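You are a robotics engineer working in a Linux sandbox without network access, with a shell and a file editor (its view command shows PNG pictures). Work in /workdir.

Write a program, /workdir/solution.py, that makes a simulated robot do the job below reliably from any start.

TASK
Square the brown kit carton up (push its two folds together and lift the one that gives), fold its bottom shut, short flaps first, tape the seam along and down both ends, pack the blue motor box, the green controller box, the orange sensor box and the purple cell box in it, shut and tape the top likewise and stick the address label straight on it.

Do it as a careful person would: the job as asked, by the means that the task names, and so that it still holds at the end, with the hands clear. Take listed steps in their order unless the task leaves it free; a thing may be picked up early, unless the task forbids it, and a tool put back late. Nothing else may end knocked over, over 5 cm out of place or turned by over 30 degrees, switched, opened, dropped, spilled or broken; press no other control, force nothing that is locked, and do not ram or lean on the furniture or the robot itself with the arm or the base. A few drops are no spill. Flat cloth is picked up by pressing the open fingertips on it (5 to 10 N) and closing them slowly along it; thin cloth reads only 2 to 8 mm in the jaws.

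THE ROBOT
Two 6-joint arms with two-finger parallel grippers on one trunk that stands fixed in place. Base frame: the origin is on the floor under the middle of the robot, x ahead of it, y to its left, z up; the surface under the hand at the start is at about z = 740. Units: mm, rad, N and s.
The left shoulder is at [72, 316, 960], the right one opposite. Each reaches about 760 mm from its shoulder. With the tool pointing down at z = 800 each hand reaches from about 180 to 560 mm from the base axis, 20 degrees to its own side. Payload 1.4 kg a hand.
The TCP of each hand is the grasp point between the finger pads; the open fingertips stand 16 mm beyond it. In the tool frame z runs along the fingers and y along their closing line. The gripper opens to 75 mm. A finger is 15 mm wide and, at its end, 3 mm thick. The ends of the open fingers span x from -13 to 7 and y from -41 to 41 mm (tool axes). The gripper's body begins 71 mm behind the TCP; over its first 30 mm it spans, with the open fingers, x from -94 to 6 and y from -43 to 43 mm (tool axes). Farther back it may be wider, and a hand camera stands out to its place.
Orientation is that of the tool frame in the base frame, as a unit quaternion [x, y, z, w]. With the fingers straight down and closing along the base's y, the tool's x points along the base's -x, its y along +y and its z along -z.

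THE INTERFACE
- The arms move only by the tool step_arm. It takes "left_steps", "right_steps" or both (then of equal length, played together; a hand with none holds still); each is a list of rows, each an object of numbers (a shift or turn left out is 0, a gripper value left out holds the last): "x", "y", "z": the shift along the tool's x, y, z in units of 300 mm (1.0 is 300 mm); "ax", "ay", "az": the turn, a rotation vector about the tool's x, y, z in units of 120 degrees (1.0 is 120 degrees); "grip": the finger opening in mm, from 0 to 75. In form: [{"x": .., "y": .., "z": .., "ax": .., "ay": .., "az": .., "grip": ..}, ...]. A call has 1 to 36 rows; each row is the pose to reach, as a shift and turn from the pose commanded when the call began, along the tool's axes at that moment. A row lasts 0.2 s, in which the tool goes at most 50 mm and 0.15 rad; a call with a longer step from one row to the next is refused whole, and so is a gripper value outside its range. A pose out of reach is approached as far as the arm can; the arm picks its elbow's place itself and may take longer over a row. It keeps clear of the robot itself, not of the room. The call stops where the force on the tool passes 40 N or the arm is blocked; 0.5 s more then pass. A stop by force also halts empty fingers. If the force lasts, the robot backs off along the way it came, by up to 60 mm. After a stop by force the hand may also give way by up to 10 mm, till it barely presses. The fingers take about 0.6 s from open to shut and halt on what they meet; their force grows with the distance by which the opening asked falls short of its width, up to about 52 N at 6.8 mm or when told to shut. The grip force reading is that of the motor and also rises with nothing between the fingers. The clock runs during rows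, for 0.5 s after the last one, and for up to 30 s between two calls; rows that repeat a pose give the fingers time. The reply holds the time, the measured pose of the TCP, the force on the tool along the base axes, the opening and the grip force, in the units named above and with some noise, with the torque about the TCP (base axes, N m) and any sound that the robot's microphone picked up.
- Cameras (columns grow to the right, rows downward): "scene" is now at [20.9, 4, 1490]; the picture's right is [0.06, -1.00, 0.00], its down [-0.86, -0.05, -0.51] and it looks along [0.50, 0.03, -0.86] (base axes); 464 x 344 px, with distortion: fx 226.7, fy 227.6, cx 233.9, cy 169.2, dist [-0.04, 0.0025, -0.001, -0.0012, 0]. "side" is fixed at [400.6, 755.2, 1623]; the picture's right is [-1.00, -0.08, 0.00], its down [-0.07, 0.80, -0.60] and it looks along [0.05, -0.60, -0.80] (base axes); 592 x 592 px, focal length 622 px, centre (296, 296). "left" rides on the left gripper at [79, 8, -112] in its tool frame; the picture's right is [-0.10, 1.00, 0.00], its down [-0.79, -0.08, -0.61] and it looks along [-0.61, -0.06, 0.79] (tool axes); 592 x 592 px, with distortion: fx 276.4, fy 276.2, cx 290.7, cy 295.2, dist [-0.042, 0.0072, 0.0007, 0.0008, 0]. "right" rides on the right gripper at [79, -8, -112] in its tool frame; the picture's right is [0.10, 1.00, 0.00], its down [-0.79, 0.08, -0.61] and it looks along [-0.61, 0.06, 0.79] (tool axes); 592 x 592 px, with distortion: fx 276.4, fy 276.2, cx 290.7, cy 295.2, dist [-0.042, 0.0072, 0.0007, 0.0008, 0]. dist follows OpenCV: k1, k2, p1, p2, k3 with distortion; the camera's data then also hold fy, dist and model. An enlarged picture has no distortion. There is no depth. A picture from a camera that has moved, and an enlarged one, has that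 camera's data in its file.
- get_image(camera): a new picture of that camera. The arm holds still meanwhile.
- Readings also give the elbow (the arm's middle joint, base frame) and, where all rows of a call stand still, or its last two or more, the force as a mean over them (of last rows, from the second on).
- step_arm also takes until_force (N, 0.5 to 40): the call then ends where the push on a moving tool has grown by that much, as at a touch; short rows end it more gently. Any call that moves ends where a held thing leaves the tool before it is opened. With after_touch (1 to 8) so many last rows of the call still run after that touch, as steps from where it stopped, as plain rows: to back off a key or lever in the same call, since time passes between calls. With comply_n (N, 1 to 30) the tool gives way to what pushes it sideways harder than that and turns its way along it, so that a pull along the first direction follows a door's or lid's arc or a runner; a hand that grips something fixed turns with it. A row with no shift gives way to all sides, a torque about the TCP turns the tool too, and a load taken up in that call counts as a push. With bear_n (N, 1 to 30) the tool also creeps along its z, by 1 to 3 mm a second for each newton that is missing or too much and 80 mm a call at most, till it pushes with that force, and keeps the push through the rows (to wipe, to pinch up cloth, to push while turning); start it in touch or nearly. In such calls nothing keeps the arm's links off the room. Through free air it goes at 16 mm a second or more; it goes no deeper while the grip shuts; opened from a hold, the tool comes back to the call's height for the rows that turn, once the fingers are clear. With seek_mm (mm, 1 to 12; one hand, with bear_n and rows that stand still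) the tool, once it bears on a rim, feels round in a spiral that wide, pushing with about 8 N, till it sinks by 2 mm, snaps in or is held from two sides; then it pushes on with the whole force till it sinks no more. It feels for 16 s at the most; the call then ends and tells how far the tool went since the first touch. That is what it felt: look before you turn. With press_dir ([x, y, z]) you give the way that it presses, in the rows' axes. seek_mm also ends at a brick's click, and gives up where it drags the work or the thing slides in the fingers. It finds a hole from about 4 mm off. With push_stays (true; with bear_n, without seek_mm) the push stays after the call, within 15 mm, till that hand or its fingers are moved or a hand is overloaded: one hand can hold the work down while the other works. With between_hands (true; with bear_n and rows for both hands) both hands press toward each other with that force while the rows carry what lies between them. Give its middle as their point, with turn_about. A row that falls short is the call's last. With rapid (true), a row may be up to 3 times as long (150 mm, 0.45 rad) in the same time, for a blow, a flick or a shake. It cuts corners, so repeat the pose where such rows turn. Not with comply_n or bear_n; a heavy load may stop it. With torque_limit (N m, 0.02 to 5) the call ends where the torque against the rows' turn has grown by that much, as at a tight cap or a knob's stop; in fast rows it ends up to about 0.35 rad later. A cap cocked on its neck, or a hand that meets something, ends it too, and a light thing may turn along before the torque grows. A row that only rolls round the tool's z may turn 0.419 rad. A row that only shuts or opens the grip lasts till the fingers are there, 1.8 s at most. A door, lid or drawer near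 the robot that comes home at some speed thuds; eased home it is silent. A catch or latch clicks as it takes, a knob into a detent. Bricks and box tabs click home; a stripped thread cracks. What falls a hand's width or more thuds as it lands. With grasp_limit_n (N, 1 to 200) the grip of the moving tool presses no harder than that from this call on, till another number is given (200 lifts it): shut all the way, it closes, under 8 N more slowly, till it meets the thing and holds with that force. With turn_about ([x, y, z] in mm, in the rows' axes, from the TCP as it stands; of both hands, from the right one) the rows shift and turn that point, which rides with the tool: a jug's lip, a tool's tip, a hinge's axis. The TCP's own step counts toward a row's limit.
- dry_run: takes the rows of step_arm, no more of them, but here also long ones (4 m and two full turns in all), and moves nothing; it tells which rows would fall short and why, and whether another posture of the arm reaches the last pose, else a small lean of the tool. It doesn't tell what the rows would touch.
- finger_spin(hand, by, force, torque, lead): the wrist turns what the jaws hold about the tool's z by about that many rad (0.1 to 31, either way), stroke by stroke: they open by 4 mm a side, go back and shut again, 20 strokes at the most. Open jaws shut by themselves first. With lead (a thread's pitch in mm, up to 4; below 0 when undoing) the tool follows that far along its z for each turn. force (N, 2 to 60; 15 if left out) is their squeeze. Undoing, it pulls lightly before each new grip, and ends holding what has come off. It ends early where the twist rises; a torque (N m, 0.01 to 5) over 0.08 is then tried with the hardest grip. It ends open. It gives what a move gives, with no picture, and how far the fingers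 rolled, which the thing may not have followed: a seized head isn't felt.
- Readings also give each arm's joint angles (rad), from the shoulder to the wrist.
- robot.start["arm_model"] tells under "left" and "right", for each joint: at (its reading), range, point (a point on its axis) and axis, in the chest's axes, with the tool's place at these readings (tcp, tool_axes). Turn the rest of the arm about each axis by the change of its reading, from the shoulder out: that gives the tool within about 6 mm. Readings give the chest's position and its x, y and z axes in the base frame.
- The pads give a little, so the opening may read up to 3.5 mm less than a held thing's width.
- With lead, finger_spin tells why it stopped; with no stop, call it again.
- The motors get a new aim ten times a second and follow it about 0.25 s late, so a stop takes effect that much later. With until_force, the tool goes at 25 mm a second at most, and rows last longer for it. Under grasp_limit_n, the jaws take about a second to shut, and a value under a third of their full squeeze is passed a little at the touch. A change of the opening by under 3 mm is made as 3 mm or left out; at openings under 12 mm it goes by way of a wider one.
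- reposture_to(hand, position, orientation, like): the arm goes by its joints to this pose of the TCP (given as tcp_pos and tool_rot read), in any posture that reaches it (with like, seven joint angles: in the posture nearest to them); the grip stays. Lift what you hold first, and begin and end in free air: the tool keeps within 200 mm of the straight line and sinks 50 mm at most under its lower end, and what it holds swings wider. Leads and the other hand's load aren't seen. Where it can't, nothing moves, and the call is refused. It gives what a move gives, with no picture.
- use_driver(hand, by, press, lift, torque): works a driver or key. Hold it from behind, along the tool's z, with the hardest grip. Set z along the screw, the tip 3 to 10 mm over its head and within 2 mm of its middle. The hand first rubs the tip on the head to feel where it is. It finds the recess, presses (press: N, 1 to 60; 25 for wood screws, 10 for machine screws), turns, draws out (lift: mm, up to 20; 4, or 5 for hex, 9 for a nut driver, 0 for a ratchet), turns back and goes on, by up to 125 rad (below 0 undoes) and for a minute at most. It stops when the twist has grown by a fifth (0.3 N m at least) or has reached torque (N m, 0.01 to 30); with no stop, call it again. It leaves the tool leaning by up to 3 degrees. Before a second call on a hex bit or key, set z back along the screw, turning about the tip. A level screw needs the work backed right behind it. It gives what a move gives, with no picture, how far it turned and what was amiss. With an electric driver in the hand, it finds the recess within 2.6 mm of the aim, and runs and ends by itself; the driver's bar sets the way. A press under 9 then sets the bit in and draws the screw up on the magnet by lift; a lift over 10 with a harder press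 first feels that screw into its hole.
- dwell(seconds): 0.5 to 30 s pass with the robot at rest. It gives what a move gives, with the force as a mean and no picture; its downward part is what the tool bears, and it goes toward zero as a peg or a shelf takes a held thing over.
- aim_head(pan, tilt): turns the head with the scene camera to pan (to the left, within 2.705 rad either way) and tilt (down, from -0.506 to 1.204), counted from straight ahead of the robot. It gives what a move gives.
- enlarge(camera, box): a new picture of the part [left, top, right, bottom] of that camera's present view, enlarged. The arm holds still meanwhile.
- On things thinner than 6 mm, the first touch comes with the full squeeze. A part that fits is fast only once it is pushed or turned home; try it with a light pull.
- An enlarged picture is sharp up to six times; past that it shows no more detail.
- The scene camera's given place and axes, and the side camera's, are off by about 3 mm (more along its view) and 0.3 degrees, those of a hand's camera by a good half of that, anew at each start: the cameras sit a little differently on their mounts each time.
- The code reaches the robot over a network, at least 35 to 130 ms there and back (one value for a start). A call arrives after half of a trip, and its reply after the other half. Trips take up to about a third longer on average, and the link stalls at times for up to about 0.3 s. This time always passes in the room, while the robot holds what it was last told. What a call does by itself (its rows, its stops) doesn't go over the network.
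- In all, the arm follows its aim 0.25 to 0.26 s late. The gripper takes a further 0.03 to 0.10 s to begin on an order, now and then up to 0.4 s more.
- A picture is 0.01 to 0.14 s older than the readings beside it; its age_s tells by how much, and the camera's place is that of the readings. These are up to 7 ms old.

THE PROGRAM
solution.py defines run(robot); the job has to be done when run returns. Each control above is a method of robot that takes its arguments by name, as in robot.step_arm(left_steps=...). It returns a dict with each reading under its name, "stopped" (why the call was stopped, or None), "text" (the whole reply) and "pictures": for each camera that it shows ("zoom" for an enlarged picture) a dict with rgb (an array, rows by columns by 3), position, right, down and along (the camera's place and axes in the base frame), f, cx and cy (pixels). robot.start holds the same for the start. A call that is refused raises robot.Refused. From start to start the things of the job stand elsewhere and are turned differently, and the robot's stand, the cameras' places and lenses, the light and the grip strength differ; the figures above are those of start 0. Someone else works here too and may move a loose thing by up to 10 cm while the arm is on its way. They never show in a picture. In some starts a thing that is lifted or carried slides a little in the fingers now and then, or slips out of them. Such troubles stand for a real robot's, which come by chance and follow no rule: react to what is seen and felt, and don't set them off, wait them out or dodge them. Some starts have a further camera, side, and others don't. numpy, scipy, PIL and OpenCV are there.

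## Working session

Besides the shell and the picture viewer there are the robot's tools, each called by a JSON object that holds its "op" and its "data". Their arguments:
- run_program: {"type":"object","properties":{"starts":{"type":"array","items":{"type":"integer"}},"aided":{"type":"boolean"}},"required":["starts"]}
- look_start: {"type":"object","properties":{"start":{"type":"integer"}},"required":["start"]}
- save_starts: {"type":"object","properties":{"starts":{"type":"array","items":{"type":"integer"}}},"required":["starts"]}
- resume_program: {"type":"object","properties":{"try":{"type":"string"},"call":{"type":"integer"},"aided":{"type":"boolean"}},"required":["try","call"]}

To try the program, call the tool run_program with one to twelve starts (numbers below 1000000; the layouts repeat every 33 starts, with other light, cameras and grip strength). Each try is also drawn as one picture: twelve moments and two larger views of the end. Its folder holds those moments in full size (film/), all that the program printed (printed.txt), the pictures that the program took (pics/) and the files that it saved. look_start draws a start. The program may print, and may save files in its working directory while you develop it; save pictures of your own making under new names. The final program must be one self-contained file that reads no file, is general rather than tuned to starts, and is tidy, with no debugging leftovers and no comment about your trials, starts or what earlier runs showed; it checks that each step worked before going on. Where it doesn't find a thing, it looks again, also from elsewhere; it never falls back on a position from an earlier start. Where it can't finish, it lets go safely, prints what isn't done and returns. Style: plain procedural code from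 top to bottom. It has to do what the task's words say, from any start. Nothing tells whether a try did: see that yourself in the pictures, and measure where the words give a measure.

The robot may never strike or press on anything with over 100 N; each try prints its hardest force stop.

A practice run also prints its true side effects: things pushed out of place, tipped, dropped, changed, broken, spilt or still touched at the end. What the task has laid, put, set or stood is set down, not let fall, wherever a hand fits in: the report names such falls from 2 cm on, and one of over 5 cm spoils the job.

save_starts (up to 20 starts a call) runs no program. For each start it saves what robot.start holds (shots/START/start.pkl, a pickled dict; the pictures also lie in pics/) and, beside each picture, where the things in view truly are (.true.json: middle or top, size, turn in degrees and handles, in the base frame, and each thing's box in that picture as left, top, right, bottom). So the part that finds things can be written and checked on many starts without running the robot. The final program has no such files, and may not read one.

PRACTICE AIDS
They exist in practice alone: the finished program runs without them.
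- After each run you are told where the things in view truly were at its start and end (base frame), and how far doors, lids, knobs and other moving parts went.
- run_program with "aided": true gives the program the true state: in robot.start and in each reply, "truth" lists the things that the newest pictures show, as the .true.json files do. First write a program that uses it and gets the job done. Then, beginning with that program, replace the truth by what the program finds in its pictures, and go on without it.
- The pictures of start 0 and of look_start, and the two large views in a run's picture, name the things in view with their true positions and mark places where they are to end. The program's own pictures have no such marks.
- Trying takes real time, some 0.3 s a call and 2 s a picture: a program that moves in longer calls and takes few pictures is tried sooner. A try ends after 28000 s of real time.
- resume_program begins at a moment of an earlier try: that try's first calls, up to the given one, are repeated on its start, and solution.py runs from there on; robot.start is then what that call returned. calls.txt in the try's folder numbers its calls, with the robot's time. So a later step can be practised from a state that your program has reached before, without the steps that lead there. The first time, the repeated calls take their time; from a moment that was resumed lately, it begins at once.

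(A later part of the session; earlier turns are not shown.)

```bash
cd /workdir; cat src/see.py src/cal.py
```

```text
# ---------------------------------------------------------------- cameras

def camera_pose(pic):
    R = np.column_stack([pic["right"], pic["down"], pic["along"]])
    return pose(pic["position"], Rotation.from_matrix(R).as_matrix())


def picture(camera, points=None):
    """A new picture with its camera's true pose under "C"; with points, an enlargement round them."""
    if points is None:
        pic = dict(call("get_image", camera=camera)["pictures"][camera])
    else:
        whole = S["lens"][camera]
        C = where(camera) @ S["mount"][camera] if camera in HANDS else whole["C"]
        px = project(whole, C, points)
        h, w = whole["rgb"].shape[:2]
        middle, half = (px.min(0) + px.max(0)) / 2, min(0.5, max(1 / 12, (np.ptp(px, axis=0) / (w, h)).max() / 2)) * vec(w, h)
        middle = np.clip(middle, half, (w, h) - half)
        box = [int(round(v)) for v in (*(middle - half), *(middle + half))]
        pic = dict(call("enlarge", camera=camera, box=box)["pictures"]["zoom"])
    if camera in HANDS:
        pic["q"] = under_load(camera, joints_for(camera, camera_pose(pic) @ inv(S["given mount"][camera]))[0])
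        pic["C"] = true_pose(camera, pic["q"]) @ S["mount"][camera]
    else:
        pic["C"] = camera_pose(pic) @ S["mount"][camera]
        pic["hidden"] = behind_arms(pic)
    if points is None:
        S["lens"][camera] = pic
    return pic


def behind_arms(pic):
    """The pixels of a picture that the arms, and what they hold, may cover."""
    mask = np.zeros(pic["rgb"].shape[:2], np.uint8)
    balls = np.vstack([arm_balls(h, where(h), width(h)) for h in HANDS])
    depth = (balls[:, :3] - pic["C"][:3, 3]) @ pic["C"][:3, 2]
    for p, r in zip(project(pic, pic["C"], balls[:, :3]), pic["f"] * (balls[:, 3] + 16) / np.maximum(depth, 100)):
        cv2.circle(mask, (int(p[0]), int(p[1])), int(r), 1, -1)
    return mask > 0


def project(pic, C, points):
    """Pixels of base-frame points in a picture taken from camera pose C."""
    p = (np.asarray(points, float) - C[:3, 3]) @ C[:3, :3]
    depth = np.maximum(p[..., 2], 1.0)
    a, b = np.clip(p[..., 0] / depth, -2, 2), np.clip(p[..., 1] / depth, -2, 2)
    k1, k2, p1, p2, k3 = pic.get("dist", np.zeros(5))
    r = a * a + b * b
    a, b = a * k + 2 * p1 * a * b + p2 * (r + 2 * a * a), b * k + p1 * (r + 2 * b * b) + 2 * p2 * a * b
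    return np.stack([pic["cx"] - 0.5 + pic["f"] * a, pic["cy"] - 0.5 + pic.get("fy", pic["f"]) * b], -1)


def rays(pic, C, pixels):
    K = np.array([[pic["f"], 0, pic["cx"] - 0.5], [0, pic.get("fy", pic["f"]), pic["cy"] - 0.5], [0, 0, 1]])
    p = cv2.undistortPoints(np.asarray(pixels, float).reshape(-1, 1, 2), K, np.asarray(pic.get("dist", np.zeros(5)), float))[:, 0]
    return np.column_stack([p, np.ones(len(p))]) @ C[:3, :3].T


def on_plane(pic, C, pixels, height):
    d = rays(pic, C, pixels)
    return C[:3, 3] + d * ((height - C[2, 3]) / np.minimum(d[:, 2], -1e-3))[:, None]


def plan_view(pic, image, height, area, step=2.0):
    """An image of a picture laid out on a level plane: rows go along x, columns along y."""
    x, y = np.meshgrid(np.arange(area[0], area[1], step), np.arange(area[2], area[3], step), indexing="ij")
    px = project(pic, pic["C"], np.stack([x, y, np.full_like(x, height)], -1)).astype(np.float32)
    return cv2.remap(np.asarray(image, np.float32), px[..., 0], px[..., 1], cv2.INTER_LINEAR)


def find_shape(pic, likeness, height, shape, size, yaws, area, step=2.0, rim=8.0):
    """The best place and turn for a level shape that is alike inside and unlike round it, and its score.
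    shape(x, y) tells how far outside a point lies; size is how far the shape reaches from its origin."""
    view = plan_view(pic, likeness, height, area, step)
    n = int((size + 2 * rim) / step)
    x, y = np.meshgrid(np.arange(-n, n + 1) * step, np.arange(-n, n + 1) * step, indexing="ij")
    best = None, -1.0
    for yaw in yaws:
        c, s = math.cos(math.radians(yaw)), math.sin(math.radians(yaw))
        out = shape(c * x + s * y, c * y - s * x)
        inside, ring = np.clip(0.5 - out / step, 0, 1), np.clip(0.5 - (out - rim) / step, 0, 1)
        ring = ring - inside
        score = cv2.filter2D(view, -1, inside / inside.sum() - 0.5 * ring / ring.sum(), borderType=cv2.BORDER_CONSTANT)
        i, j = np.unravel_index(score.argmax(), score.shape)
        if score[i, j] > best[1]:
            best = pose([area[0] + i * step, area[2] + j * step, height], rot(Z, yaw)), float(score[i, j])
    return best


def oblong(half):
    return lambda x, y: np.maximum(np.abs(x) - half[0], np.abs(y) - half[1])


# ---------------------------------------------------------------- fitting models to pictures

CORNERS = np.array([[a, b, c] for a in (-1, 1) for b in (-1, 1) for c in (-1, 1)], float)


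def brownness(pic):
    if "brown" not in pic:
        rgb = cv2.GaussianBlur(np.asarray(pic["rgb"], np.float32), (0, 0), 0.7)
        pic["light"] = rgb.sum(2)
        pic["brown"] = (rgb[..., 1] - rgb[..., 2]) / (pic["light"] + 40)
    return pic["brown"]


def sample(image, pixels):
    p = np.asarray(pixels, np.float32)
    return cv2.remap(image, p[..., 0], p[..., 1], cv2.INTER_LINEAR, borderMode=cv2.BORDER_REPLICATE)


def outline(pic, C, blocks, spacing=6.0):
    """Points on the outline of some blocks (pose, half size): block, place in it, pixel, outward normal."""
    h, w = pic["rgb"].shape[:2]
    mask = np.zeros((2 * h, 2 * w), np.uint8)
    which, local, ahead, middle = [], [], [], []
    for k, (T, half) in enumerate(blocks):
        corners = CORNERS * half
        if ((at(T, corners) - C[:3, 3]) @ C[:3, 2]).min() < 30:
            continue
        px = project(pic, C, at(T, corners))
        hull = cv2.convexHull(px.astype(np.float32), returnPoints=False)[:, 0]
        rim = []
        for a, b in zip(hull, np.roll(hull, -1)):
            n = int(min(200, np.linalg.norm(px[a] - px[b]) / spacing))
            rim.append(corners[a] + np.linspace(0, 1, 6)[:, None] * (corners[b] - corners[a]))
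            if n:
                p = corners[a] + ((np.arange(n) + 0.5) / n)[:, None] * (corners[b] - corners[a])
                which += [k] * n
                local.append(p)
                ahead.append(at(T, p + unit(corners[b] - corners[a])))
                middle += [px.mean(0)] * n
        cv2.fillPoly(mask, [np.int32((project(pic, C, at(T, np.vstack(rim))) * 2 + 0.5) * 8)], 1, shift=3)
    if not which:
        return np.zeros(0, int), np.zeros((0, 3)), np.zeros((0, 2)), np.zeros((0, 2))
    which, local = np.array(which), np.vstack(local)
    px = project(pic, C, place(blocks, which, local))
    along = project(pic, C, np.vstack(ahead)) - px
    normal = along[:, ::-1] * (1, -1) / (np.linalg.norm(along, axis=1, keepdims=True) + 1e-9)
    normal *= np.sign(((px - np.array(middle)) * normal).sum(1, keepdims=True))
    keep = (px > 3).all(1) & (px < (w - 4, h - 4)).all(1)
    for d in (1.2, 4, 8):
        probe = np.clip(np.int32((px + d * normal) * 2 + 1), 0, (2 * w - 1, 2 * h - 1))
        keep &= mask[probe[:, 1], probe[:, 0]] == 0
        if "hidden" in pic:
            keep &= ~pic["hidden"][probe[:, 1] // 2, probe[:, 0] // 2]
    return which[keep], local[keep], px[keep], normal[keep]


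def place(blocks, which, local):
    T = np.array([b[0] for b in blocks])[which]
    return np.einsum("nij,nj->ni", T[:, :3, :3], local) + T[:, :3, 3]


def brown_edges(pic, px, normal, reach):
    """How far along each normal the brown card ends, and whether that edge was seen."""
    steps = np.arange(-reach - 5, reach + 5.01, 0.5)
    line = px[:, None] + steps[None, :, None] * normal[:, None]
    brown, light = sample(brownness(pic), line), sample(pic["light"], line)
    drop = brown[:, 7:-13] - brown[:, 13:-7]
    drop = np.where((light[:, 20:] > 0.5 * light[:, :-20]) & (brown[:, :-20] - brown[:, 20:] > 0.04), drop, 0)
    s = steps[10:-10]
    best = (drop * np.exp(-0.5 * (s / reach) ** 2)).argmax(1)
    near = np.abs(s[None] - s[best][:, None]) <= 1.5
    weight = np.where(near, np.maximum(drop - 0.6 * drop[np.arange(len(px)), best][:, None], 0), 0) + 1e-9 * near
    return (weight * s).sum(1) / weight.sum(1), drop[np.arange(len(px)), best] > 0.025


def fit(pics, build, x, sigma, reaches, guess=None, near=1.5):
    """Fits numbers x, each good to about sigma, so that the blocks that build(x) gives with the camera poses
    lie on the edges in the pictures. Gives x, and for each picture how many outline points agree of how many."""
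    start, x, sigma = np.array(x, float), np.array(x if guess is None else guess, float), np.array(sigma, float)
    for reach in reaches:
        cameras, blocks = build(x)
        found = []
        for pic, C in zip(pics, cameras):
            which, local, px, normal = outline(pic, C, blocks)
            shift, seen = brown_edges(pic, px, normal, reach) if len(px) else (np.zeros(0), np.zeros(0, bool))
            found.append((which[seen], local[seen], (px + shift[:, None] * normal)[seen], normal[seen], len(px)))

        def misses(x):
            cameras, blocks = build(x)
            return np.concatenate([((project(pic, C, place(blocks, f[0], f[1])) - f[2]) * f[3]).sum(1)
                                   for pic, C, f in zip(pics, cameras, found)])

        r = misses(x)
        J = np.column_stack([(misses(x + d) - r) / 0.01 for d in np.diag(sigma) * 0.01])
        step = np.zeros(len(x))
        for scale in (reach / 2, reach / 3, reach / 4, reach / 5):
            weight = 0.3 / max(1.0, reach / 6) ** 2 / (1 + ((r + J @ step) / max(scale, 0.6)) ** 2)
            step = -np.linalg.solve(J.T @ (J * weight[:, None]) + np.eye(len(x)), J.T @ (weight * r) + (x - start) / sigma)
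        x = x + step * sigma
    parts = np.split(np.abs(misses(x)), np.cumsum([len(f[0]) for f in found])[:-1])
    return x, [(int((p < near).sum()), f[4]) for p, f in zip(parts, found)]


# ---------------------------------------------------------------- the carton

CARD, LONG, SHORT, HIGH_WALL = 3.5, 220.0, 150.0, 101.0
WALLS = ("front", "right", "back", "left")


def panels(T, angle, flaps=None):
    """The carton's twelve panels. T lies under the middle of its front wall, x along it, z into the carton;
    angle is that between the walls; flaps holds the angle by which each (wall, end) is folded in."""
    hinge = T @ pose([-LONG / 2, 0, CARD])
    blocks = {}
    for wall, length, turn in zip(WALLS, (LONG, SHORT) * 2, (angle, 180 - angle) * 2):
        middle = hinge @ pose([length / 2, 0, -CARD / 2])
        blocks[wall] = middle, vec(length / 2, HIGH_WALL / 2, CARD / 2)
        inset, reach = (0.0, 77.0) if length == LONG else (CARD, 69.0)
        for end in (-1, 1):
            crease = middle @ pose([0, end * (HIGH_WALL / 2 - inset), 0], rot(X, end * (flaps or {}).get((wall, end), 0.0)))
            blocks[wall, end] = crease @ pose([0, end * (inset + reach / 2), 0]), vec(length / 2 - 3, reach / 2, CARD / 2)
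        hinge = hinge @ pose([length, 0, 0], rot(Y, -turn))
    return blocks


# ---------------------------------------------------------------- learning where the hands truly are

PARK = {h: pose([190, 500 * SIDE[h], 985], tool_axes(-Z, -X)) for h in HANDS}


def on_table(x):
    return pose([x[0], x[1], TABLE], rot(Z, x[2]))


def table_numbers(T):
    return vec(T[0, 3], T[1, 3], math.degrees(math.atan2(T[1, 0], T[0, 0])))


def find_flat_carton():
    """The pose of the flat carton, and the picture that shows it."""
    for pan, tilt in ((0.0, 1.04), (0.2, 0.95), (-0.2, 1.15)):
        call("aim_head", pan=pan, tilt=tilt)
        pic = picture("scene")
        brown = np.clip((brownness(pic) - 0.04) / 0.04, 0, 1)
        T, score = find_shape(pic, brown, TABLE + 9, oblong((185, 125)), 224, range(-135, -44, 3), (150, 800, -450, 450), 4.0, 12.0)
        if score < 0.6:
            continue
        pic = picture("scene", at(T, CORNERS * (215, 160, 0)))
        x, agree = fit([pic], lambda x: ([pic["C"]], list(panels(on_table(x), 2).values())),
                       table_numbers(T @ pose([-75, 0, 0])), (15, 15, 4), (14, 8, 5, 3))
        if agree[0][0] > 0.3 * agree[0][1]:
            return on_table(x), pic
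    raise Trouble("I can't find the flat carton")


def viewpoints(hand, target, count):
    """Poses in widely different postures from which the hand's camera sees a point."""
    s, choices = SIDE[hand], []
    for x, y, z, roll in itertools.product((220, 300, 380, 460), (150, 230, 310), (960, 1030), range(0, 360, 20)):
        eye = vec(x, s * y, z)
        R = tool_axes(target - eye, rot(Z, roll) @ X) @ rot(Y, 25)
        T = pose(eye - R @ vec(79, 0, -112), R)
        q, margin = motor_joints(hand, T)
        body = at(T, [[0, 41, 16], [0, -41, 16], [100, 0, -112], [-94, 0, -90], WRIST])
        clear = body[:, 2].min() > 845 and (s * body[:, 1]).min() > 35 and 185 < body[:, 0].min() and body[:, 0].max() < 570
        if margin > 0.15 and q[1] > 0.1 and q[2] < 2.3 and clear and np.linalg.norm(target - eye) < 450:
            choices.append((q * (1, 1, 1, 1, 1.5, 0.6), T))
    if len(choices) < count:
        raise Trouble("the carton is out of the hands' sight")
    chosen = [min(choices, key=lambda c: c[0][5])]
    while len(chosen) < count:
        chosen.append(max(choices, key=lambda c: min(np.linalg.norm(c[0] - d[0]) for d in chosen)))
    return [T for _, T in sorted(chosen, key=lambda c: c[0][5])]


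def fingertip_pixel(light, guess):
    u, v = np.int32(np.round(guess))
    big = cv2.resize(light[v - 16:v + 24, u - 16:u + 16], None, fx=4, fy=4, interpolation=cv2.INTER_CUBIC)
    dark, bright = np.percentile(big[-24:], 15), np.median(big[:40])
    parts = cv2.connectedComponents(np.uint8(big < (dark + bright) / 2))[1]
    rows, columns = np.nonzero(parts == np.bincount(parts[-1], parts[-1] > 0).argmax())
    if bright < 1.5 * dark + 20 or rows.min() < 4:
        return guess
    return vec(u - 16.4 + columns[rows < rows.min() + 6].mean() / 4, v - 16.5 + rows.min() / 4)


def camera_mount(hand, pics):
    """Where the camera sits on the hand, from where it sees the open fingertips."""
    M, tips = S["given mount"][hand], np.array([[6.2, -39.15, 16], [6.2, 39.15, 16]])
    light = np.sort([np.asarray(p["rgb"], np.float32).sum(2) for p in pics], 0)[-2]
    guess = project(pics[0], M, tips)
    seen = np.array([fingertip_pixel(light, g) for g in guess])
    J = np.column_stack([(project(pics[0], shifted(M, d), tips) - guess).ravel() for d in np.eye(3)])
    return shifted(M, np.linalg.solve(J.T @ J + np.eye(3) * 0.05, J.T @ (seen - guess).ravel()))


def solve_errors(carton, scene, pics):
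    """Fits the arms' errors, the head camera's error and the carton's place to the pictures of the carton."""
    mounts = {h: camera_mount(h, pics[h]) for h in HANDS}
    arm = [1.0, 1.5, 1.5, 3.5, 2.5, 3.5, 10, 10, 7, 0.4, 0.4, 0.05] + [0.7] * 3 + [0.17] * 3

    def mount(hand, x):
        return pose(TIP) @ nudge(x[12:18]) @ pose(-TIP) @ mounts[hand]

    def cameras(hand, x):
        return [true_pose(hand, p["q"], x[:12]) @ mount(hand, x) for p in pics[hand]]

    flat = list(panels(carton, 2).values())
    first = [fit(pics[h], lambda x: (cameras(h, x), flat), np.zeros(18), arm, (40, 30, 20, 12, 8))[0] for h in HANDS]
    x, agree = fit([scene] + pics["left"] + pics["right"],
                   lambda x: ([scene["C"] @ nudge(x[3:9])] + cameras("left", x[9:27]) + cameras("right", x[27:]),
                              list(panels(on_table(x), 2).values())),
                   np.r_[table_numbers(carton), np.zeros(42)], [8, 8, 2, 3, 3, 6, 0.3, 0.3, 0.3] + arm * 2, (6, 4, 3, 3),
                   np.r_[table_numbers(carton), np.zeros(6), first[0], first[1]])
    good = np.array([a > 0.3 * n for a, n in agree[1:]])
    if min(part.mean() for part in np.split(good, 2)) < 0.7:
        return None
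    S["mount"]["scene"] = S["mount"]["scene"] @ nudge(x[3:9])
    S["lens"]["scene"]["C"] = camera_pose(S["lens"]["scene"]) @ S["mount"]["scene"]
    for h, part in zip(HANDS, (x[9:27], x[27:])):
        S["error"][h], S["mount"][h] = part[:12], mount(h, part)
        S["aim"][h] = true_pose(h, joints_for(h, S["sent"][h])[0])
    return on_table(x)


def calibrate():
    """Looks at the flat carton with every camera; gives the carton's pose."""
    start = S["robot"].start["pictures"]
    S["given mount"] = {h: inv(read_pose(h)) @ camera_pose(start[h]) for h in HANDS}
    S["mount"] = dict(S["given mount"], scene=np.eye(4))
    S["lens"] = {h: start[h] for h in HANDS}
    for _ in range(3):
        travel(PARK, grips={h: 75 for h in HANDS})
        carton, scene = find_flat_carton()
        views = {h: viewpoints(h, at(carton, [75, 0, 0]), 5) for h in HANDS}
        pics = {h: [] for h in HANDS}
        for k in range(5):
            travel({h: views[h][k] for h in HANDS}, hold=2)
            for h in HANDS:
                pics[h].append(picture(h))
        note("calibration", (carton, scene, pics))
        carton = solve_errors(carton, scene, pics)
        if carton is not None:
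            return carton
    raise Trouble("the hands' cameras don't agree on where the carton is")
```

```bash
cd /workdir; cat src/clear.py src/carton.py src/things.py
```

```text
# ---------------------------------------------------------------- keeping clear

def hand_balls(opening):
    """Balls (x, y, z, radius in the tool frame) that mark out a hand."""
    balls = []
    for z, back, thick in ((16, -10, 3), (0, -22, 6), (-17, -40, 12), (-32, -60, 20), (-43, -96, 27), (-66, -96, 27)):
        balls += [(x, s * (opening / 2 + thick), z, 0) for s in (-1, 1) for x in np.linspace(back, 6, 1 + math.ceil((6 - back) / 26))]
    balls += [(x, y, -74, 10) for x in (-85, -57, -30, -3) for y in (-34, 0, 34)]
    balls += [(-44, 0, z, 31) for z in (-105, -135, -165, -185)]
    return np.array(balls + [(10, 0, -118, 8), (40, 0, -118, 8), (79, 0, -117, 23)], float)


def arm_balls(hand, T, opening):
    """Balls in the base frame that mark out an arm with its tool at T."""
    points, own = chain(hand, joints_for(hand, T)[0])[0], hand_balls(opening)
    links = [np.column_stack([np.linspace(points[i], points[i + 1], n), np.full(n, r)]) for i, n, r in ((1, 7, 45), (2, 7, 42), (3, 3, 36))]
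    own = np.vstack([own, S["held"].get(hand, np.zeros((0, 4)))])
    return np.vstack([np.column_stack([at(T, own[:, :3]), own[:, 3]]), *links])


def distance(balls, blocks):
    """The least distance from balls to blocks (pose, half size, and the radius of their upright edges)."""
    least = 1000.0
    for T, half, *radius in blocks:
        r = radius[0] if radius else 0.0
        d = np.abs((balls[:, :3] - T[:3, 3]) @ T[:3, :3]) - half + (r, r, 0)
        d = np.column_stack([np.linalg.norm(np.maximum(d[:, :2], 0), axis=1) + np.minimum(d[:, :2].max(1), 0) - r, d[:, 2]])
        least = min(least, (np.linalg.norm(np.maximum(d, 0), axis=1) + np.minimum(d.max(1), 0) - balls[:, 3]).min())
    return least


def between(a, b):
    return (np.linalg.norm(a[:, None, :3] - b[None, :, :3], axis=2) - a[:, 3:] - b[:, 3]).min()


def blocks_but(names):
    return [block for name, blocks in S["things"].items() if name not in names for block in blocks]


def holding(hand, T, balls, weight=0.0, centre=(0, 0, 0)):
    """Notes that a hand carries a thing, which lies at T in the tool's frame."""
    S["held"][hand] = np.column_stack([at(T, balls[:, :3]), balls[:, 3]])
    S["load"][hand] = weight, at(T, centre)
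    S["taken at"][hand] = where(hand)


def room(hand, poses, opening=None, but=()):
    """How near an arm comes to the things on the table, but for some, at these poses."""
    opening = width(hand) if opening is None else opening
    return distance(np.vstack([arm_balls(hand, T, opening) for T in poses]), blocks_but(but))


def route(hand, B, opening):
    """Poses on a way by the joints to B, with the arm raised as far as the things in between need."""
    a, b = motor_joints(hand, S["aim"][hand])[0], motor_joints(hand, B)[0]
    enough = min(25, room(hand, [S["aim"][hand]], opening), room(hand, [B], opening)) - 3
    best = -1000, [B]
    for lifts in sorted(itertools.product((0, 0.15, 0.3, 0.5), repeat=2), key=sum):
        raised = [np.clip(q + lift * vec(0, -0.7, -0.6, 0.5, 0, 0), np.minimum(q, LOW + 0.15), np.maximum(q, HIGH - 0.15))
                  for q, lift in zip((a, b), lifts)]
        stops = [a, *raised, b]
        path = [true_pose(hand, p + (q - p) * t) for p, q in zip(stops, stops[1:])
                for t in np.linspace(0, 1, 1 + math.ceil(np.abs(q - p).max() / 0.11))[1:]][:-1] + [B]
        if reach_margin(hand, path) >= 0:
            best = max(best, (room(hand, path, opening), path), key=lambda c: c[0])
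            if best[0] >= enough:
                break
    if best[0] < enough: print('tight route',hand,best[0],enough)
    return best[1]


def travel(goals, grips=None, **options):
    """A quick move through free air; where the arms would meet on the way, one goes after the other."""
    for h in S["stopped"] & set(goals):
        start_afresh(h)
    opening = {h: max(width(h), (grips or {}).get(h, 0)) for h in HANDS}
    paths = {h: route(h, T, opening[h]) for h, T in goals.items()}
    plans = [[paths]]
    if len(paths) == 2:
        plans += [[{h: paths[h]} for h in order] for order in (HANDS, HANDS[::-1])]

    def apart(plan):
        now, least = dict(S["aim"]), 30.0
        for part in plan:
            for k in range(max(map(len, part.values()))):
                now.update({h: p[min(k, len(p) - 1)] for h, p in part.items()})
                least = min(least, between(*(arm_balls(h, now[h], opening[h]) for h in HANDS)))
        return least

    for part in max(plans, key=apart):
        stop = move(part, speed=380, turn=1.2, grips=grips, **options)
        if stop:
            return stop


# ---------------------------------------------------------------- finding the squared carton

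STANCES = {"lying": rot(X, 0), "bottom up": rot(X, -90), "bottom away": rot(X, 180), "upright": rot(X, 90), "on end": rot(Y, -90) @ rot(X, -90)}
SHORT_FLAPS, LONG_FLAPS = ("left", "right"), ("front", "back")
BOTTOM, TOP = -1, 1
HALF = vec(LONG / 2 + CARD, SHORT / 2 + CARD)


def carton_pose(stance, x):
    """The pose of the carton's middle from its x, y, turn and the angle between its walls."""
    lying = CARD + SHORT / 2 * math.sin(math.radians(x[3]))
    height = {"bottom up": HIGH_WALL / 2 + 77, "upright": (HIGH_WALL + CARD) / 2, "on end": HALF[0]}.get(stance, lying)
    return pose([x[0], x[1], TABLE + height], rot(Z, x[2]) @ STANCES[stance])


def mouth(stance, x):
    """The middle of the carton's upper opening, the way along its seam (to the right or ahead) and the way across it."""
    return carton_pose(stance, x)[:3, 3] + HIGH_WALL / 2 * Z, *heading(x[2])


def heading(yaw):
    u = rot(Z, yaw) @ X
    return u, np.cross(Z, u)


def tube(stance, x, flaps=None):
    a = math.radians(x[3])
    foot = pose([-SHORT / 2 * math.cos(a), 0, -CARD - SHORT / 2 * math.sin(a)])
    return panels(carton_pose(stance, x) @ foot, x[3], S["flaps"] if flaps is None else flaps)


def carton_is(stance, x):
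    S["carton"] = stance, np.array(x, float)
    S["things"]["carton"] = list(tube(stance, x).values())


def carton_room(stance, x, flaps=None):
    """How near the carton would be to the other things, and to slipping off the table."""
    spots = np.array([[a, b, 0] for a in np.linspace(-1, 1, 5) for b in (-1, 1)])
    points = np.vstack([at(T, spots * half) for T, half in tube(stance, x, flaps).values()])
    free = distance(np.pad(points, ((0, 0), (0, 1))), blocks_but(("table", "carton")))
    return min(free, x[0] - S["edge"] - 45 - 45 * abs(math.sin(math.radians(x[2]))))


def silhouette(pic, blocks, scale):
    mask = np.zeros([n // scale for n in pic["rgb"].shape[:2]], np.uint8)
    for px in project(pic, pic["C"], np.array([at(T, CORNERS * half) for T, half in blocks]).reshape(-1, 8, 3)):
        cv2.fillConvexPoly(mask, cv2.convexHull(np.int32(((px + 0.5) / scale - 0.5) * 8)), 1, shift=3)
    return mask > 0


def climb(score, x, steps, rounds=4):
    """Climbs to the best score near x with ever finer steps."""
    x, best = np.array(x, float), score(x)
    for size in 0.5 ** np.arange(rounds):
        for _ in range(12):
            before = best
            for d in np.diag(steps)[np.flatnonzero(steps)] * size:
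                for trial in (x + d, x - d):
                    value = score(trial)
                    if value > best:
                        x, best = trial, value
                        break
            if best == before:
                break
    return x, best


def match_carton(pic, stance, flaps, x, widely):
    """The carton's numbers that fit a picture's brown best, and the share of its outline that is seen there."""
    h, w = pic["rgb"].shape[:2]
    brown = np.clip((brownness(pic) - 0.055) / 0.015, -1, 1) * ~pic["hidden"]
    brown = cv2.resize(brown, (w // 2, h // 2), interpolation=cv2.INTER_AREA)

    def blocks(x):
        return list(tube(stance, x, flaps).values())

    def score(x):
        return brown[silhouette(pic, blocks(x), 2)].sum() if 1 < x[3] < 136 else -1e9

    starts = [np.array(x, float)]
    if widely:
        starts += [x + vec(a, b, c, 0) for a in (-70, 70) for b in (-70, 70) for c in (-40, 0, 40)]
    x = max((climb(score, s, (16, 16, 8, 0 if flaps else 12), 3) for s in starts), key=lambda c: c[1])[0]
    x, [(good, count)] = fit([pic], lambda x: ([pic["C"]], blocks(x)), x, (10, 10, 5, 1 if flaps else 8), (8, 5, 3, 3), near=2.3)
    return x, good / max(1, count)


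def carton_picture(span):
    pic = picture("scene", vec(*S["carton"][1][:2], TABLE + 110) + CORNERS * (span - 40, span, 110))
    note("carton", (pic, *S["carton"], dict(S["flaps"])))
    return pic


def find_carton(stances=(), folds=()):
    """Looks for the carton with the hands out of the way; it may also have one of some other stances, or its flaps folded otherwise."""
    travel(PARK)
    stance, x = S["carton"]
    shapes = [(stance, S["flaps"])] + [(other, S["flaps"]) for other in stances] + [(stance, {**S["flaps"], **fold}) for fold in folds]
    for tilt, span in ((None, 230), (0.95, 400), (1.15, 400)):
        if tilt:
            call("aim_head", pan=0.0, tilt=tilt)
            picture("scene")
        pic = carton_picture(span)
        found = [(*match_carton(pic, *shapes[0], x, span > 230), *shapes[0])]
        if found[0][1] < 0.75:
            found += [(*match_carton(pic, *shape, x, True), *shape) for shape in shapes]
        seen, share, standing, flaps = max(found, key=lambda f: f[1])
        report(standing, seen, share)
        if share > 0.6:
            S["flaps"] = flaps
            return carton_is(standing, seen)
    raise Trouble("I can't find the carton")


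def folded(walls, end, angle):
    return {(wall, end): angle for wall in walls}


def carton_stayed(within=6.0):
    """Looks past the hands whether the carton is still where it was; if not, finds it anew."""
    stance, x = S["carton"]
    pic = carton_picture(230)
    seen, [(good, count)] = fit([pic], lambda x: ([pic["C"]], list(tube(stance, x).values())), x, (6, 6, 3, 0.5), (10, 6, 3, 3), near=2.3)
    print(f"[{DEV['n']}] stayed {seen-x} {good}/{count}")
    if good >= 0.6 * count and np.abs((seen - x) * (1, 1, 2, 0)).max() < within:
        return True
    find_carton()
    return False


def easiest(choices, ease, enough=10.0):
    """The first of some choices that is easy enough, or else the easiest."""
    best = -math.inf, None
    for choice in choices:
        best = max(best, (ease(choice), choice), key=lambda b: b[0])
        if best[0] >= enough:
            break
    return best


def ease_of(keys, opening, but=("carton",), pressed=None):
    """How much room the hands' poses leave, in mm, to the other things and, also as commanded when pressing, to the ends of their reach."""
    reach = 120 * min(reach_margin(h, poses + (pressed or {}).get(h, [])) for h, poses in keys.items())
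    if reach < 3:
        return reach - 50
    return min(reach, *(room(h, poses, opening, but) for h, poses in keys.items()))


def by_hand(steps):
    return {h: [step[h] for step in steps] for h in steps[0]}


def together(steps, **options):
    return move(by_hand(steps), **options)


def back_off(hands=HANDS):
    """Takes the hands off whatever they press on, back along the fingers and up."""
    now = {h: where(h) for h in hands}
    move(now, speed=120)
    for h, T in now.items():
        away = [shifted(T, d) for d in (45 * Z - 35 * T[:3, 2], 25 * Z - 25 * T[:3, 2], 30 * Z, -30 * T[:3, 2], 0 * Z)]
        now[h] = easiest(away, lambda T: reach_margin(h, [T]), 0.02)[1]
    move(now, speed=120)


# ---------------------------------------------------------------- finding the other things

BOXES = {"blue": (vec(37.5, 25, 14), 241, 18), "green": (vec(42.5, 27, 11), 146, 17),
         "orange": (vec(30, 22.5, 12), 33, 10), "purple": (vec(31, 20, 11), 293, 18)}
BOARD = TABLE + 8
LABEL, FEEDER = vec(57, 38, 0), (pose([26, 0, -37.5]), vec(59, 60, 37.5))
ROLL = vec(-107, 58.5, 0)


def colours(pic):
    """Hue in degrees, strength of colour and brightness of each pixel."""
    rgb = cv2.GaussianBlur(np.asarray(pic["rgb"], np.float32), (0, 0), 0.7)
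    a, b = ((rgb[..., k] - rgb[..., k + 1]) / (rgb.sum(2) + 40) for k in (0, 1))
    return np.degrees(np.arctan2(b, a)), np.hypot(a, b), rgb.mean(2)


def hued(pic, hue, spread, least=0.06):
    """1 where a picture has a hue, -1 where it has another, 0 where it is grey."""
    hues, strength, _ = colours(pic)
    return np.clip((spread - np.abs((hues - hue + 180) % 360 - 180)) / 3, -1, 1) * np.clip((strength - least) / 0.04 + 0.5, 0, 1)


def disc(centre, radius, heights):
    return np.array([centre + vec(radius * math.cos(a), radius * math.sin(a), z) for a in np.arange(24) * math.pi / 12 for z in heights])


def match(pic, guesses, parts):
    """Shifts and turns level poses till the parts (corners, likeness), painted in order, cover what is most like them.
    Gives the best pose, and the pixels under the last part."""
    likeness = np.array([like for _, like in parts])
    canvas = np.zeros(likeness.shape[1:], np.uint8)

    def score(T):
        canvas[:] = 0
        for k, (corners, _) in enumerate(parts):
            cv2.fillConvexPoly(canvas, cv2.convexHull(np.int32(project(pic, pic["C"], at(T, corners)) * 8)), k + 1, shift=3)
        x, y, w, h = cv2.boundingRect(canvas)
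        return sum(like[y:y + h, x:x + w][canvas[y:y + h, x:x + w] == k + 1].sum() for k, like in enumerate(likeness))

    def best_near(T):
        x = climb(lambda x: score(T @ pose([x[0], x[1], 0], rot(Z, x[2]))), np.zeros(3), (4, 4, 6), 5)[0]
        return T @ pose([x[0], x[1], 0], rot(Z, x[2]))

    T = max(map(best_near, guesses), key=score)
    score(T)
    return T, canvas == len(parts)


def share_of(likeness, pixels):
    return likeness[pixels].sum() / max(1, pixels.sum())


def round_about(T, span):
    return T[0, 3] - span, T[0, 3] + span, T[1, 3] - span, T[1, 3] + span


def see_box(pic, area, name, hidden=(), floor=BOARD):
    """A box's pose (its middle, x along it) in an area of the table, or None."""
    half, hue, spread = BOXES[name]
    hues, strength, light = colours(pic)
    like = hued(pic, hue, spread + np.interp(strength, (0.18, 0.24), (0, 10)), 0.05)
    like[silhouette(pic, [(T, size + 4) for T, size in hidden], 1)] = 0
    pale = np.clip((0.05 - strength) / 0.02, 0, 1) * np.clip(light / 120, 0, 1)
    T = find_shape(pic, np.maximum(like, 0) * (hues % 360 > 22) * np.clip(strength / 0.25, 0.3, 1), floor + half[2], oblong(half + 2), 55, range(0, 180, 15), area, 3.0)[0]
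    wood = cv2.dilate(np.float32(like < -0.5), np.ones((41, 41)))
    T, inside = match(pic, [T @ pose(0 * Z, rot(Z, a)) for a in (0, 45, 90, 135)], [(CORNERS * half, like + 0.4 * pale * wood)])
    return T if share_of(like, inside) > 0.15 else None


def see_gun(pic, area):
    """The tape gun's pose, from its red core and handle, or None."""
    red = hued(pic, 1, 10, 0.1)

    def shape(x, y):
        return np.minimum(np.hypot(x, y) - 37, oblong((66, 13))(x + 127, y + 25))

    T, score = find_shape(pic, np.maximum(red, 0), TABLE + 50, shape, 200, range(-90, 150, 5), area, 4.0, 12.0)
    if score < 0.4:
        return None
    red -= 0.3 * (1 - np.abs(red)) * np.clip(colours(pic)[2] / 100, 0, 1)
    T, core = match(pic, [shifted(T, -21 * Z)], [(CORNERS * (64.5, 10, 15.5) + (-127.5, -25, 0), red), (disc(0 * Z, 36.5, [27.5]), red)])
    return T @ pose(-ROLL) if share_of(red, core) > 0.4 else None


def see_label(pic, area):
    """The pose of the label on its feeder, with x toward the feeder's back, or None."""
    _, strength, light = colours(pic)
    view = plan_view(pic, light, TABLE + 75, area, 4.0)
    dark, bright = np.percentile(view[view > 0], (2, 99))
    white = np.clip((light - dark) / (bright - dark) * 4 - 2, -1, 1) * (strength < 0.12)

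    def shape(x, y):
        return np.where(x < -30, 100, oblong(LABEL)(x, y))

    T, score = find_shape(pic, (white + 1) / 2, TABLE + 75, shape, 70, range(-60, 61, 5), area, 3.0, 18.0)
    T, paper = match(pic, [T], [(at(FEEDER[0], CORNERS * (FEEDER[1] - (4, 4, 0))), -white), (CORNERS * LABEL, white)])
    feeder = silhouette(pic, [(T @ FEEDER[0], FEEDER[1])], 1) & ~paper
    return T if score > 0.4 and share_of(white, paper) > 0.2 and share_of(white, feeder) < -0.3 else None


def gun_blocks(G):
    """The tape gun: roller, roll, handle and side plate. G lies in the roller, with -x toward the handle."""
    return [(G, vec(12, 12, 26), 12), (G @ pose(ROLL), vec(55, 55, 29), 55), (G @ pose([-228, 33.5, 0]), vec(71, 11, 17)),
            (G @ pose([-50, 18, 0], rot(Z, -20)), vec(50, 22, 29))]


def it_is(name, T):
    """Notes where a thing lies, and gives that pose."""
    S["places"][name] = T
    S["things"][name] = gun_blocks(T) if name == "gun" else [(T, LABEL), (T @ FEEDER[0], FEEDER[1])] if name == "label" else [(T, BOXES[name][0])]
    return T


def see(name, pic, area):
    if name in BOXES:
        return see_box(pic, area, name, S["things"].get("carton", ()))
    return see_gun(pic, area) if name == "gun" else see_label(pic, area)


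def find(name, area):
    """Looks for a thing in an area with the head's camera, then all over the table, then with the head turned."""
    hand = "left" if name in BOXES else "right"
    travel({hand: PARK[hand]})
    for pan, region in ((0.0, area), (0.0, (190, 720, -660, 660)), (0.35 * SIDE[hand], (190, 720, -660, 660))):
        if pan:
            call("aim_head", pan=pan, tilt=1.04)
            picture("scene")
        T = see(name, picture("scene", [[x, y, z] for x in region[:2] for y in region[2:] for z in (TABLE, TABLE + 75)]), region)
        if T is not None:
            middle = T @ pose(ROLL - (35, 0, 0)) if name == "gun" else T
            T = see(name, picture("scene", at(middle, CORNERS * (170 if name == "gun" else 90, 90, 40))), round_about(middle, 170))
        if pan:
            call("aim_head", pan=0.0, tilt=1.04)
            picture("scene")
        if T is not None:
            report_thing(name, T)
            return it_is(name, T)
    raise Trouble(f"I can't find the {name}" + " box" * (name in BOXES))


def look_closely(hand, name):
    """Looks at a thing with the camera of the hand that hovers over it, or else with the head's; tells how far it is from where it was."""
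    before = S["places"][name]
    middle = before @ pose(ROLL - (35, 0, 0)) if name == "gun" else before
    T = see(name, picture(hand), round_about(middle, 150))
    if T is None:
        T = find(name, round_about(middle, 200))
    report_thing(name, T)
    if name in BOXES and T[:3, 0] @ before[:3, 0] < 0:
        T = T @ pose(0 * Z, rot(Z, 180))
    return np.linalg.norm(at(it_is(name, T), 50 * np.eye(3)) - at(before, 50 * np.eye(3)), axis=1).max()


def find_table(pic):
    """Where the table's top begins, and where the white sheet leans at its back."""
    area = (195, 860, -450, 450)
    things = [(T, half + 18) for T, half, *_ in blocks_but(("table", "stand"))]
    free = plan_view(pic, ~silhouette(pic, things, 1), TABLE, area, 3.0) > 0.9
    view = cv2.blur(plan_view(pic, pic["rgb"] * ~pic["hidden"][..., None], TABLE, area, 3.0), (3, 3))
    light = view.sum(2) + 1
    tint = view / light[..., None]
    bare = free & (tint[..., 0] < 0.36) & (light > 60)
    bare[:55] = bare[145:] = False
    tint, light = tint - np.median(tint[bare], 0), light / np.median(light[bare])

    def first(pixels, least, start):
        rows = np.convolve(pixels[start:].sum(1) > least, np.ones(8), "valid") == 8
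        return area[0] + 3.0 * (start + (rows.argmax() if rows.any() else len(rows)))

    S["edge"] = first((np.abs(tint).max(2) < 0.025) & (light > 0.65), 30, 0)
    foot = first((free & (tint[..., 0] > 0.008) & (light > 0.95))[:, 70:], 14, int((S["edge"] + 320 - area[0]) / 3))
    S["things"]["easel"] = [(pose([foot, 0, TABLE], rot(Y, 33)) @ pose([20, 0, 150]), vec(20, 350, 160))]


def note_board():
    """The board that the boxes lie on, from their places."""
    places = np.array([S["places"][name] for name in BOXES])
    turn = np.angle(np.sum((places[:, 0, 0] + 1j * places[:, 1, 0]) ** 4), deg=True) / 4
    S["things"]["board"] = [(on_table([*places[:, :2, 3].mean(0), turn]), vec(110, 110, BOARD - TABLE))]


def survey(flat):
    """Finds all the things round the flat carton."""
    carton_is("lying", [*table_numbers(flat @ pose([SHORT / 2, 0, 0])), 2])
    travel(PARK)
    find("gun", (250, 700, -560, -120))
    find("label", (300, 700, -640, -320))
    area = (200, 680, 100, 600)
    for name in ("purple", "green", "blue", "orange"):
        find(name, area)
        area = round_about(pose(np.mean([T[:3, 3] for name, T in S["places"].items() if name in BOXES], 0)), 200)
    note_board()
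    find_table(picture("scene"))
```

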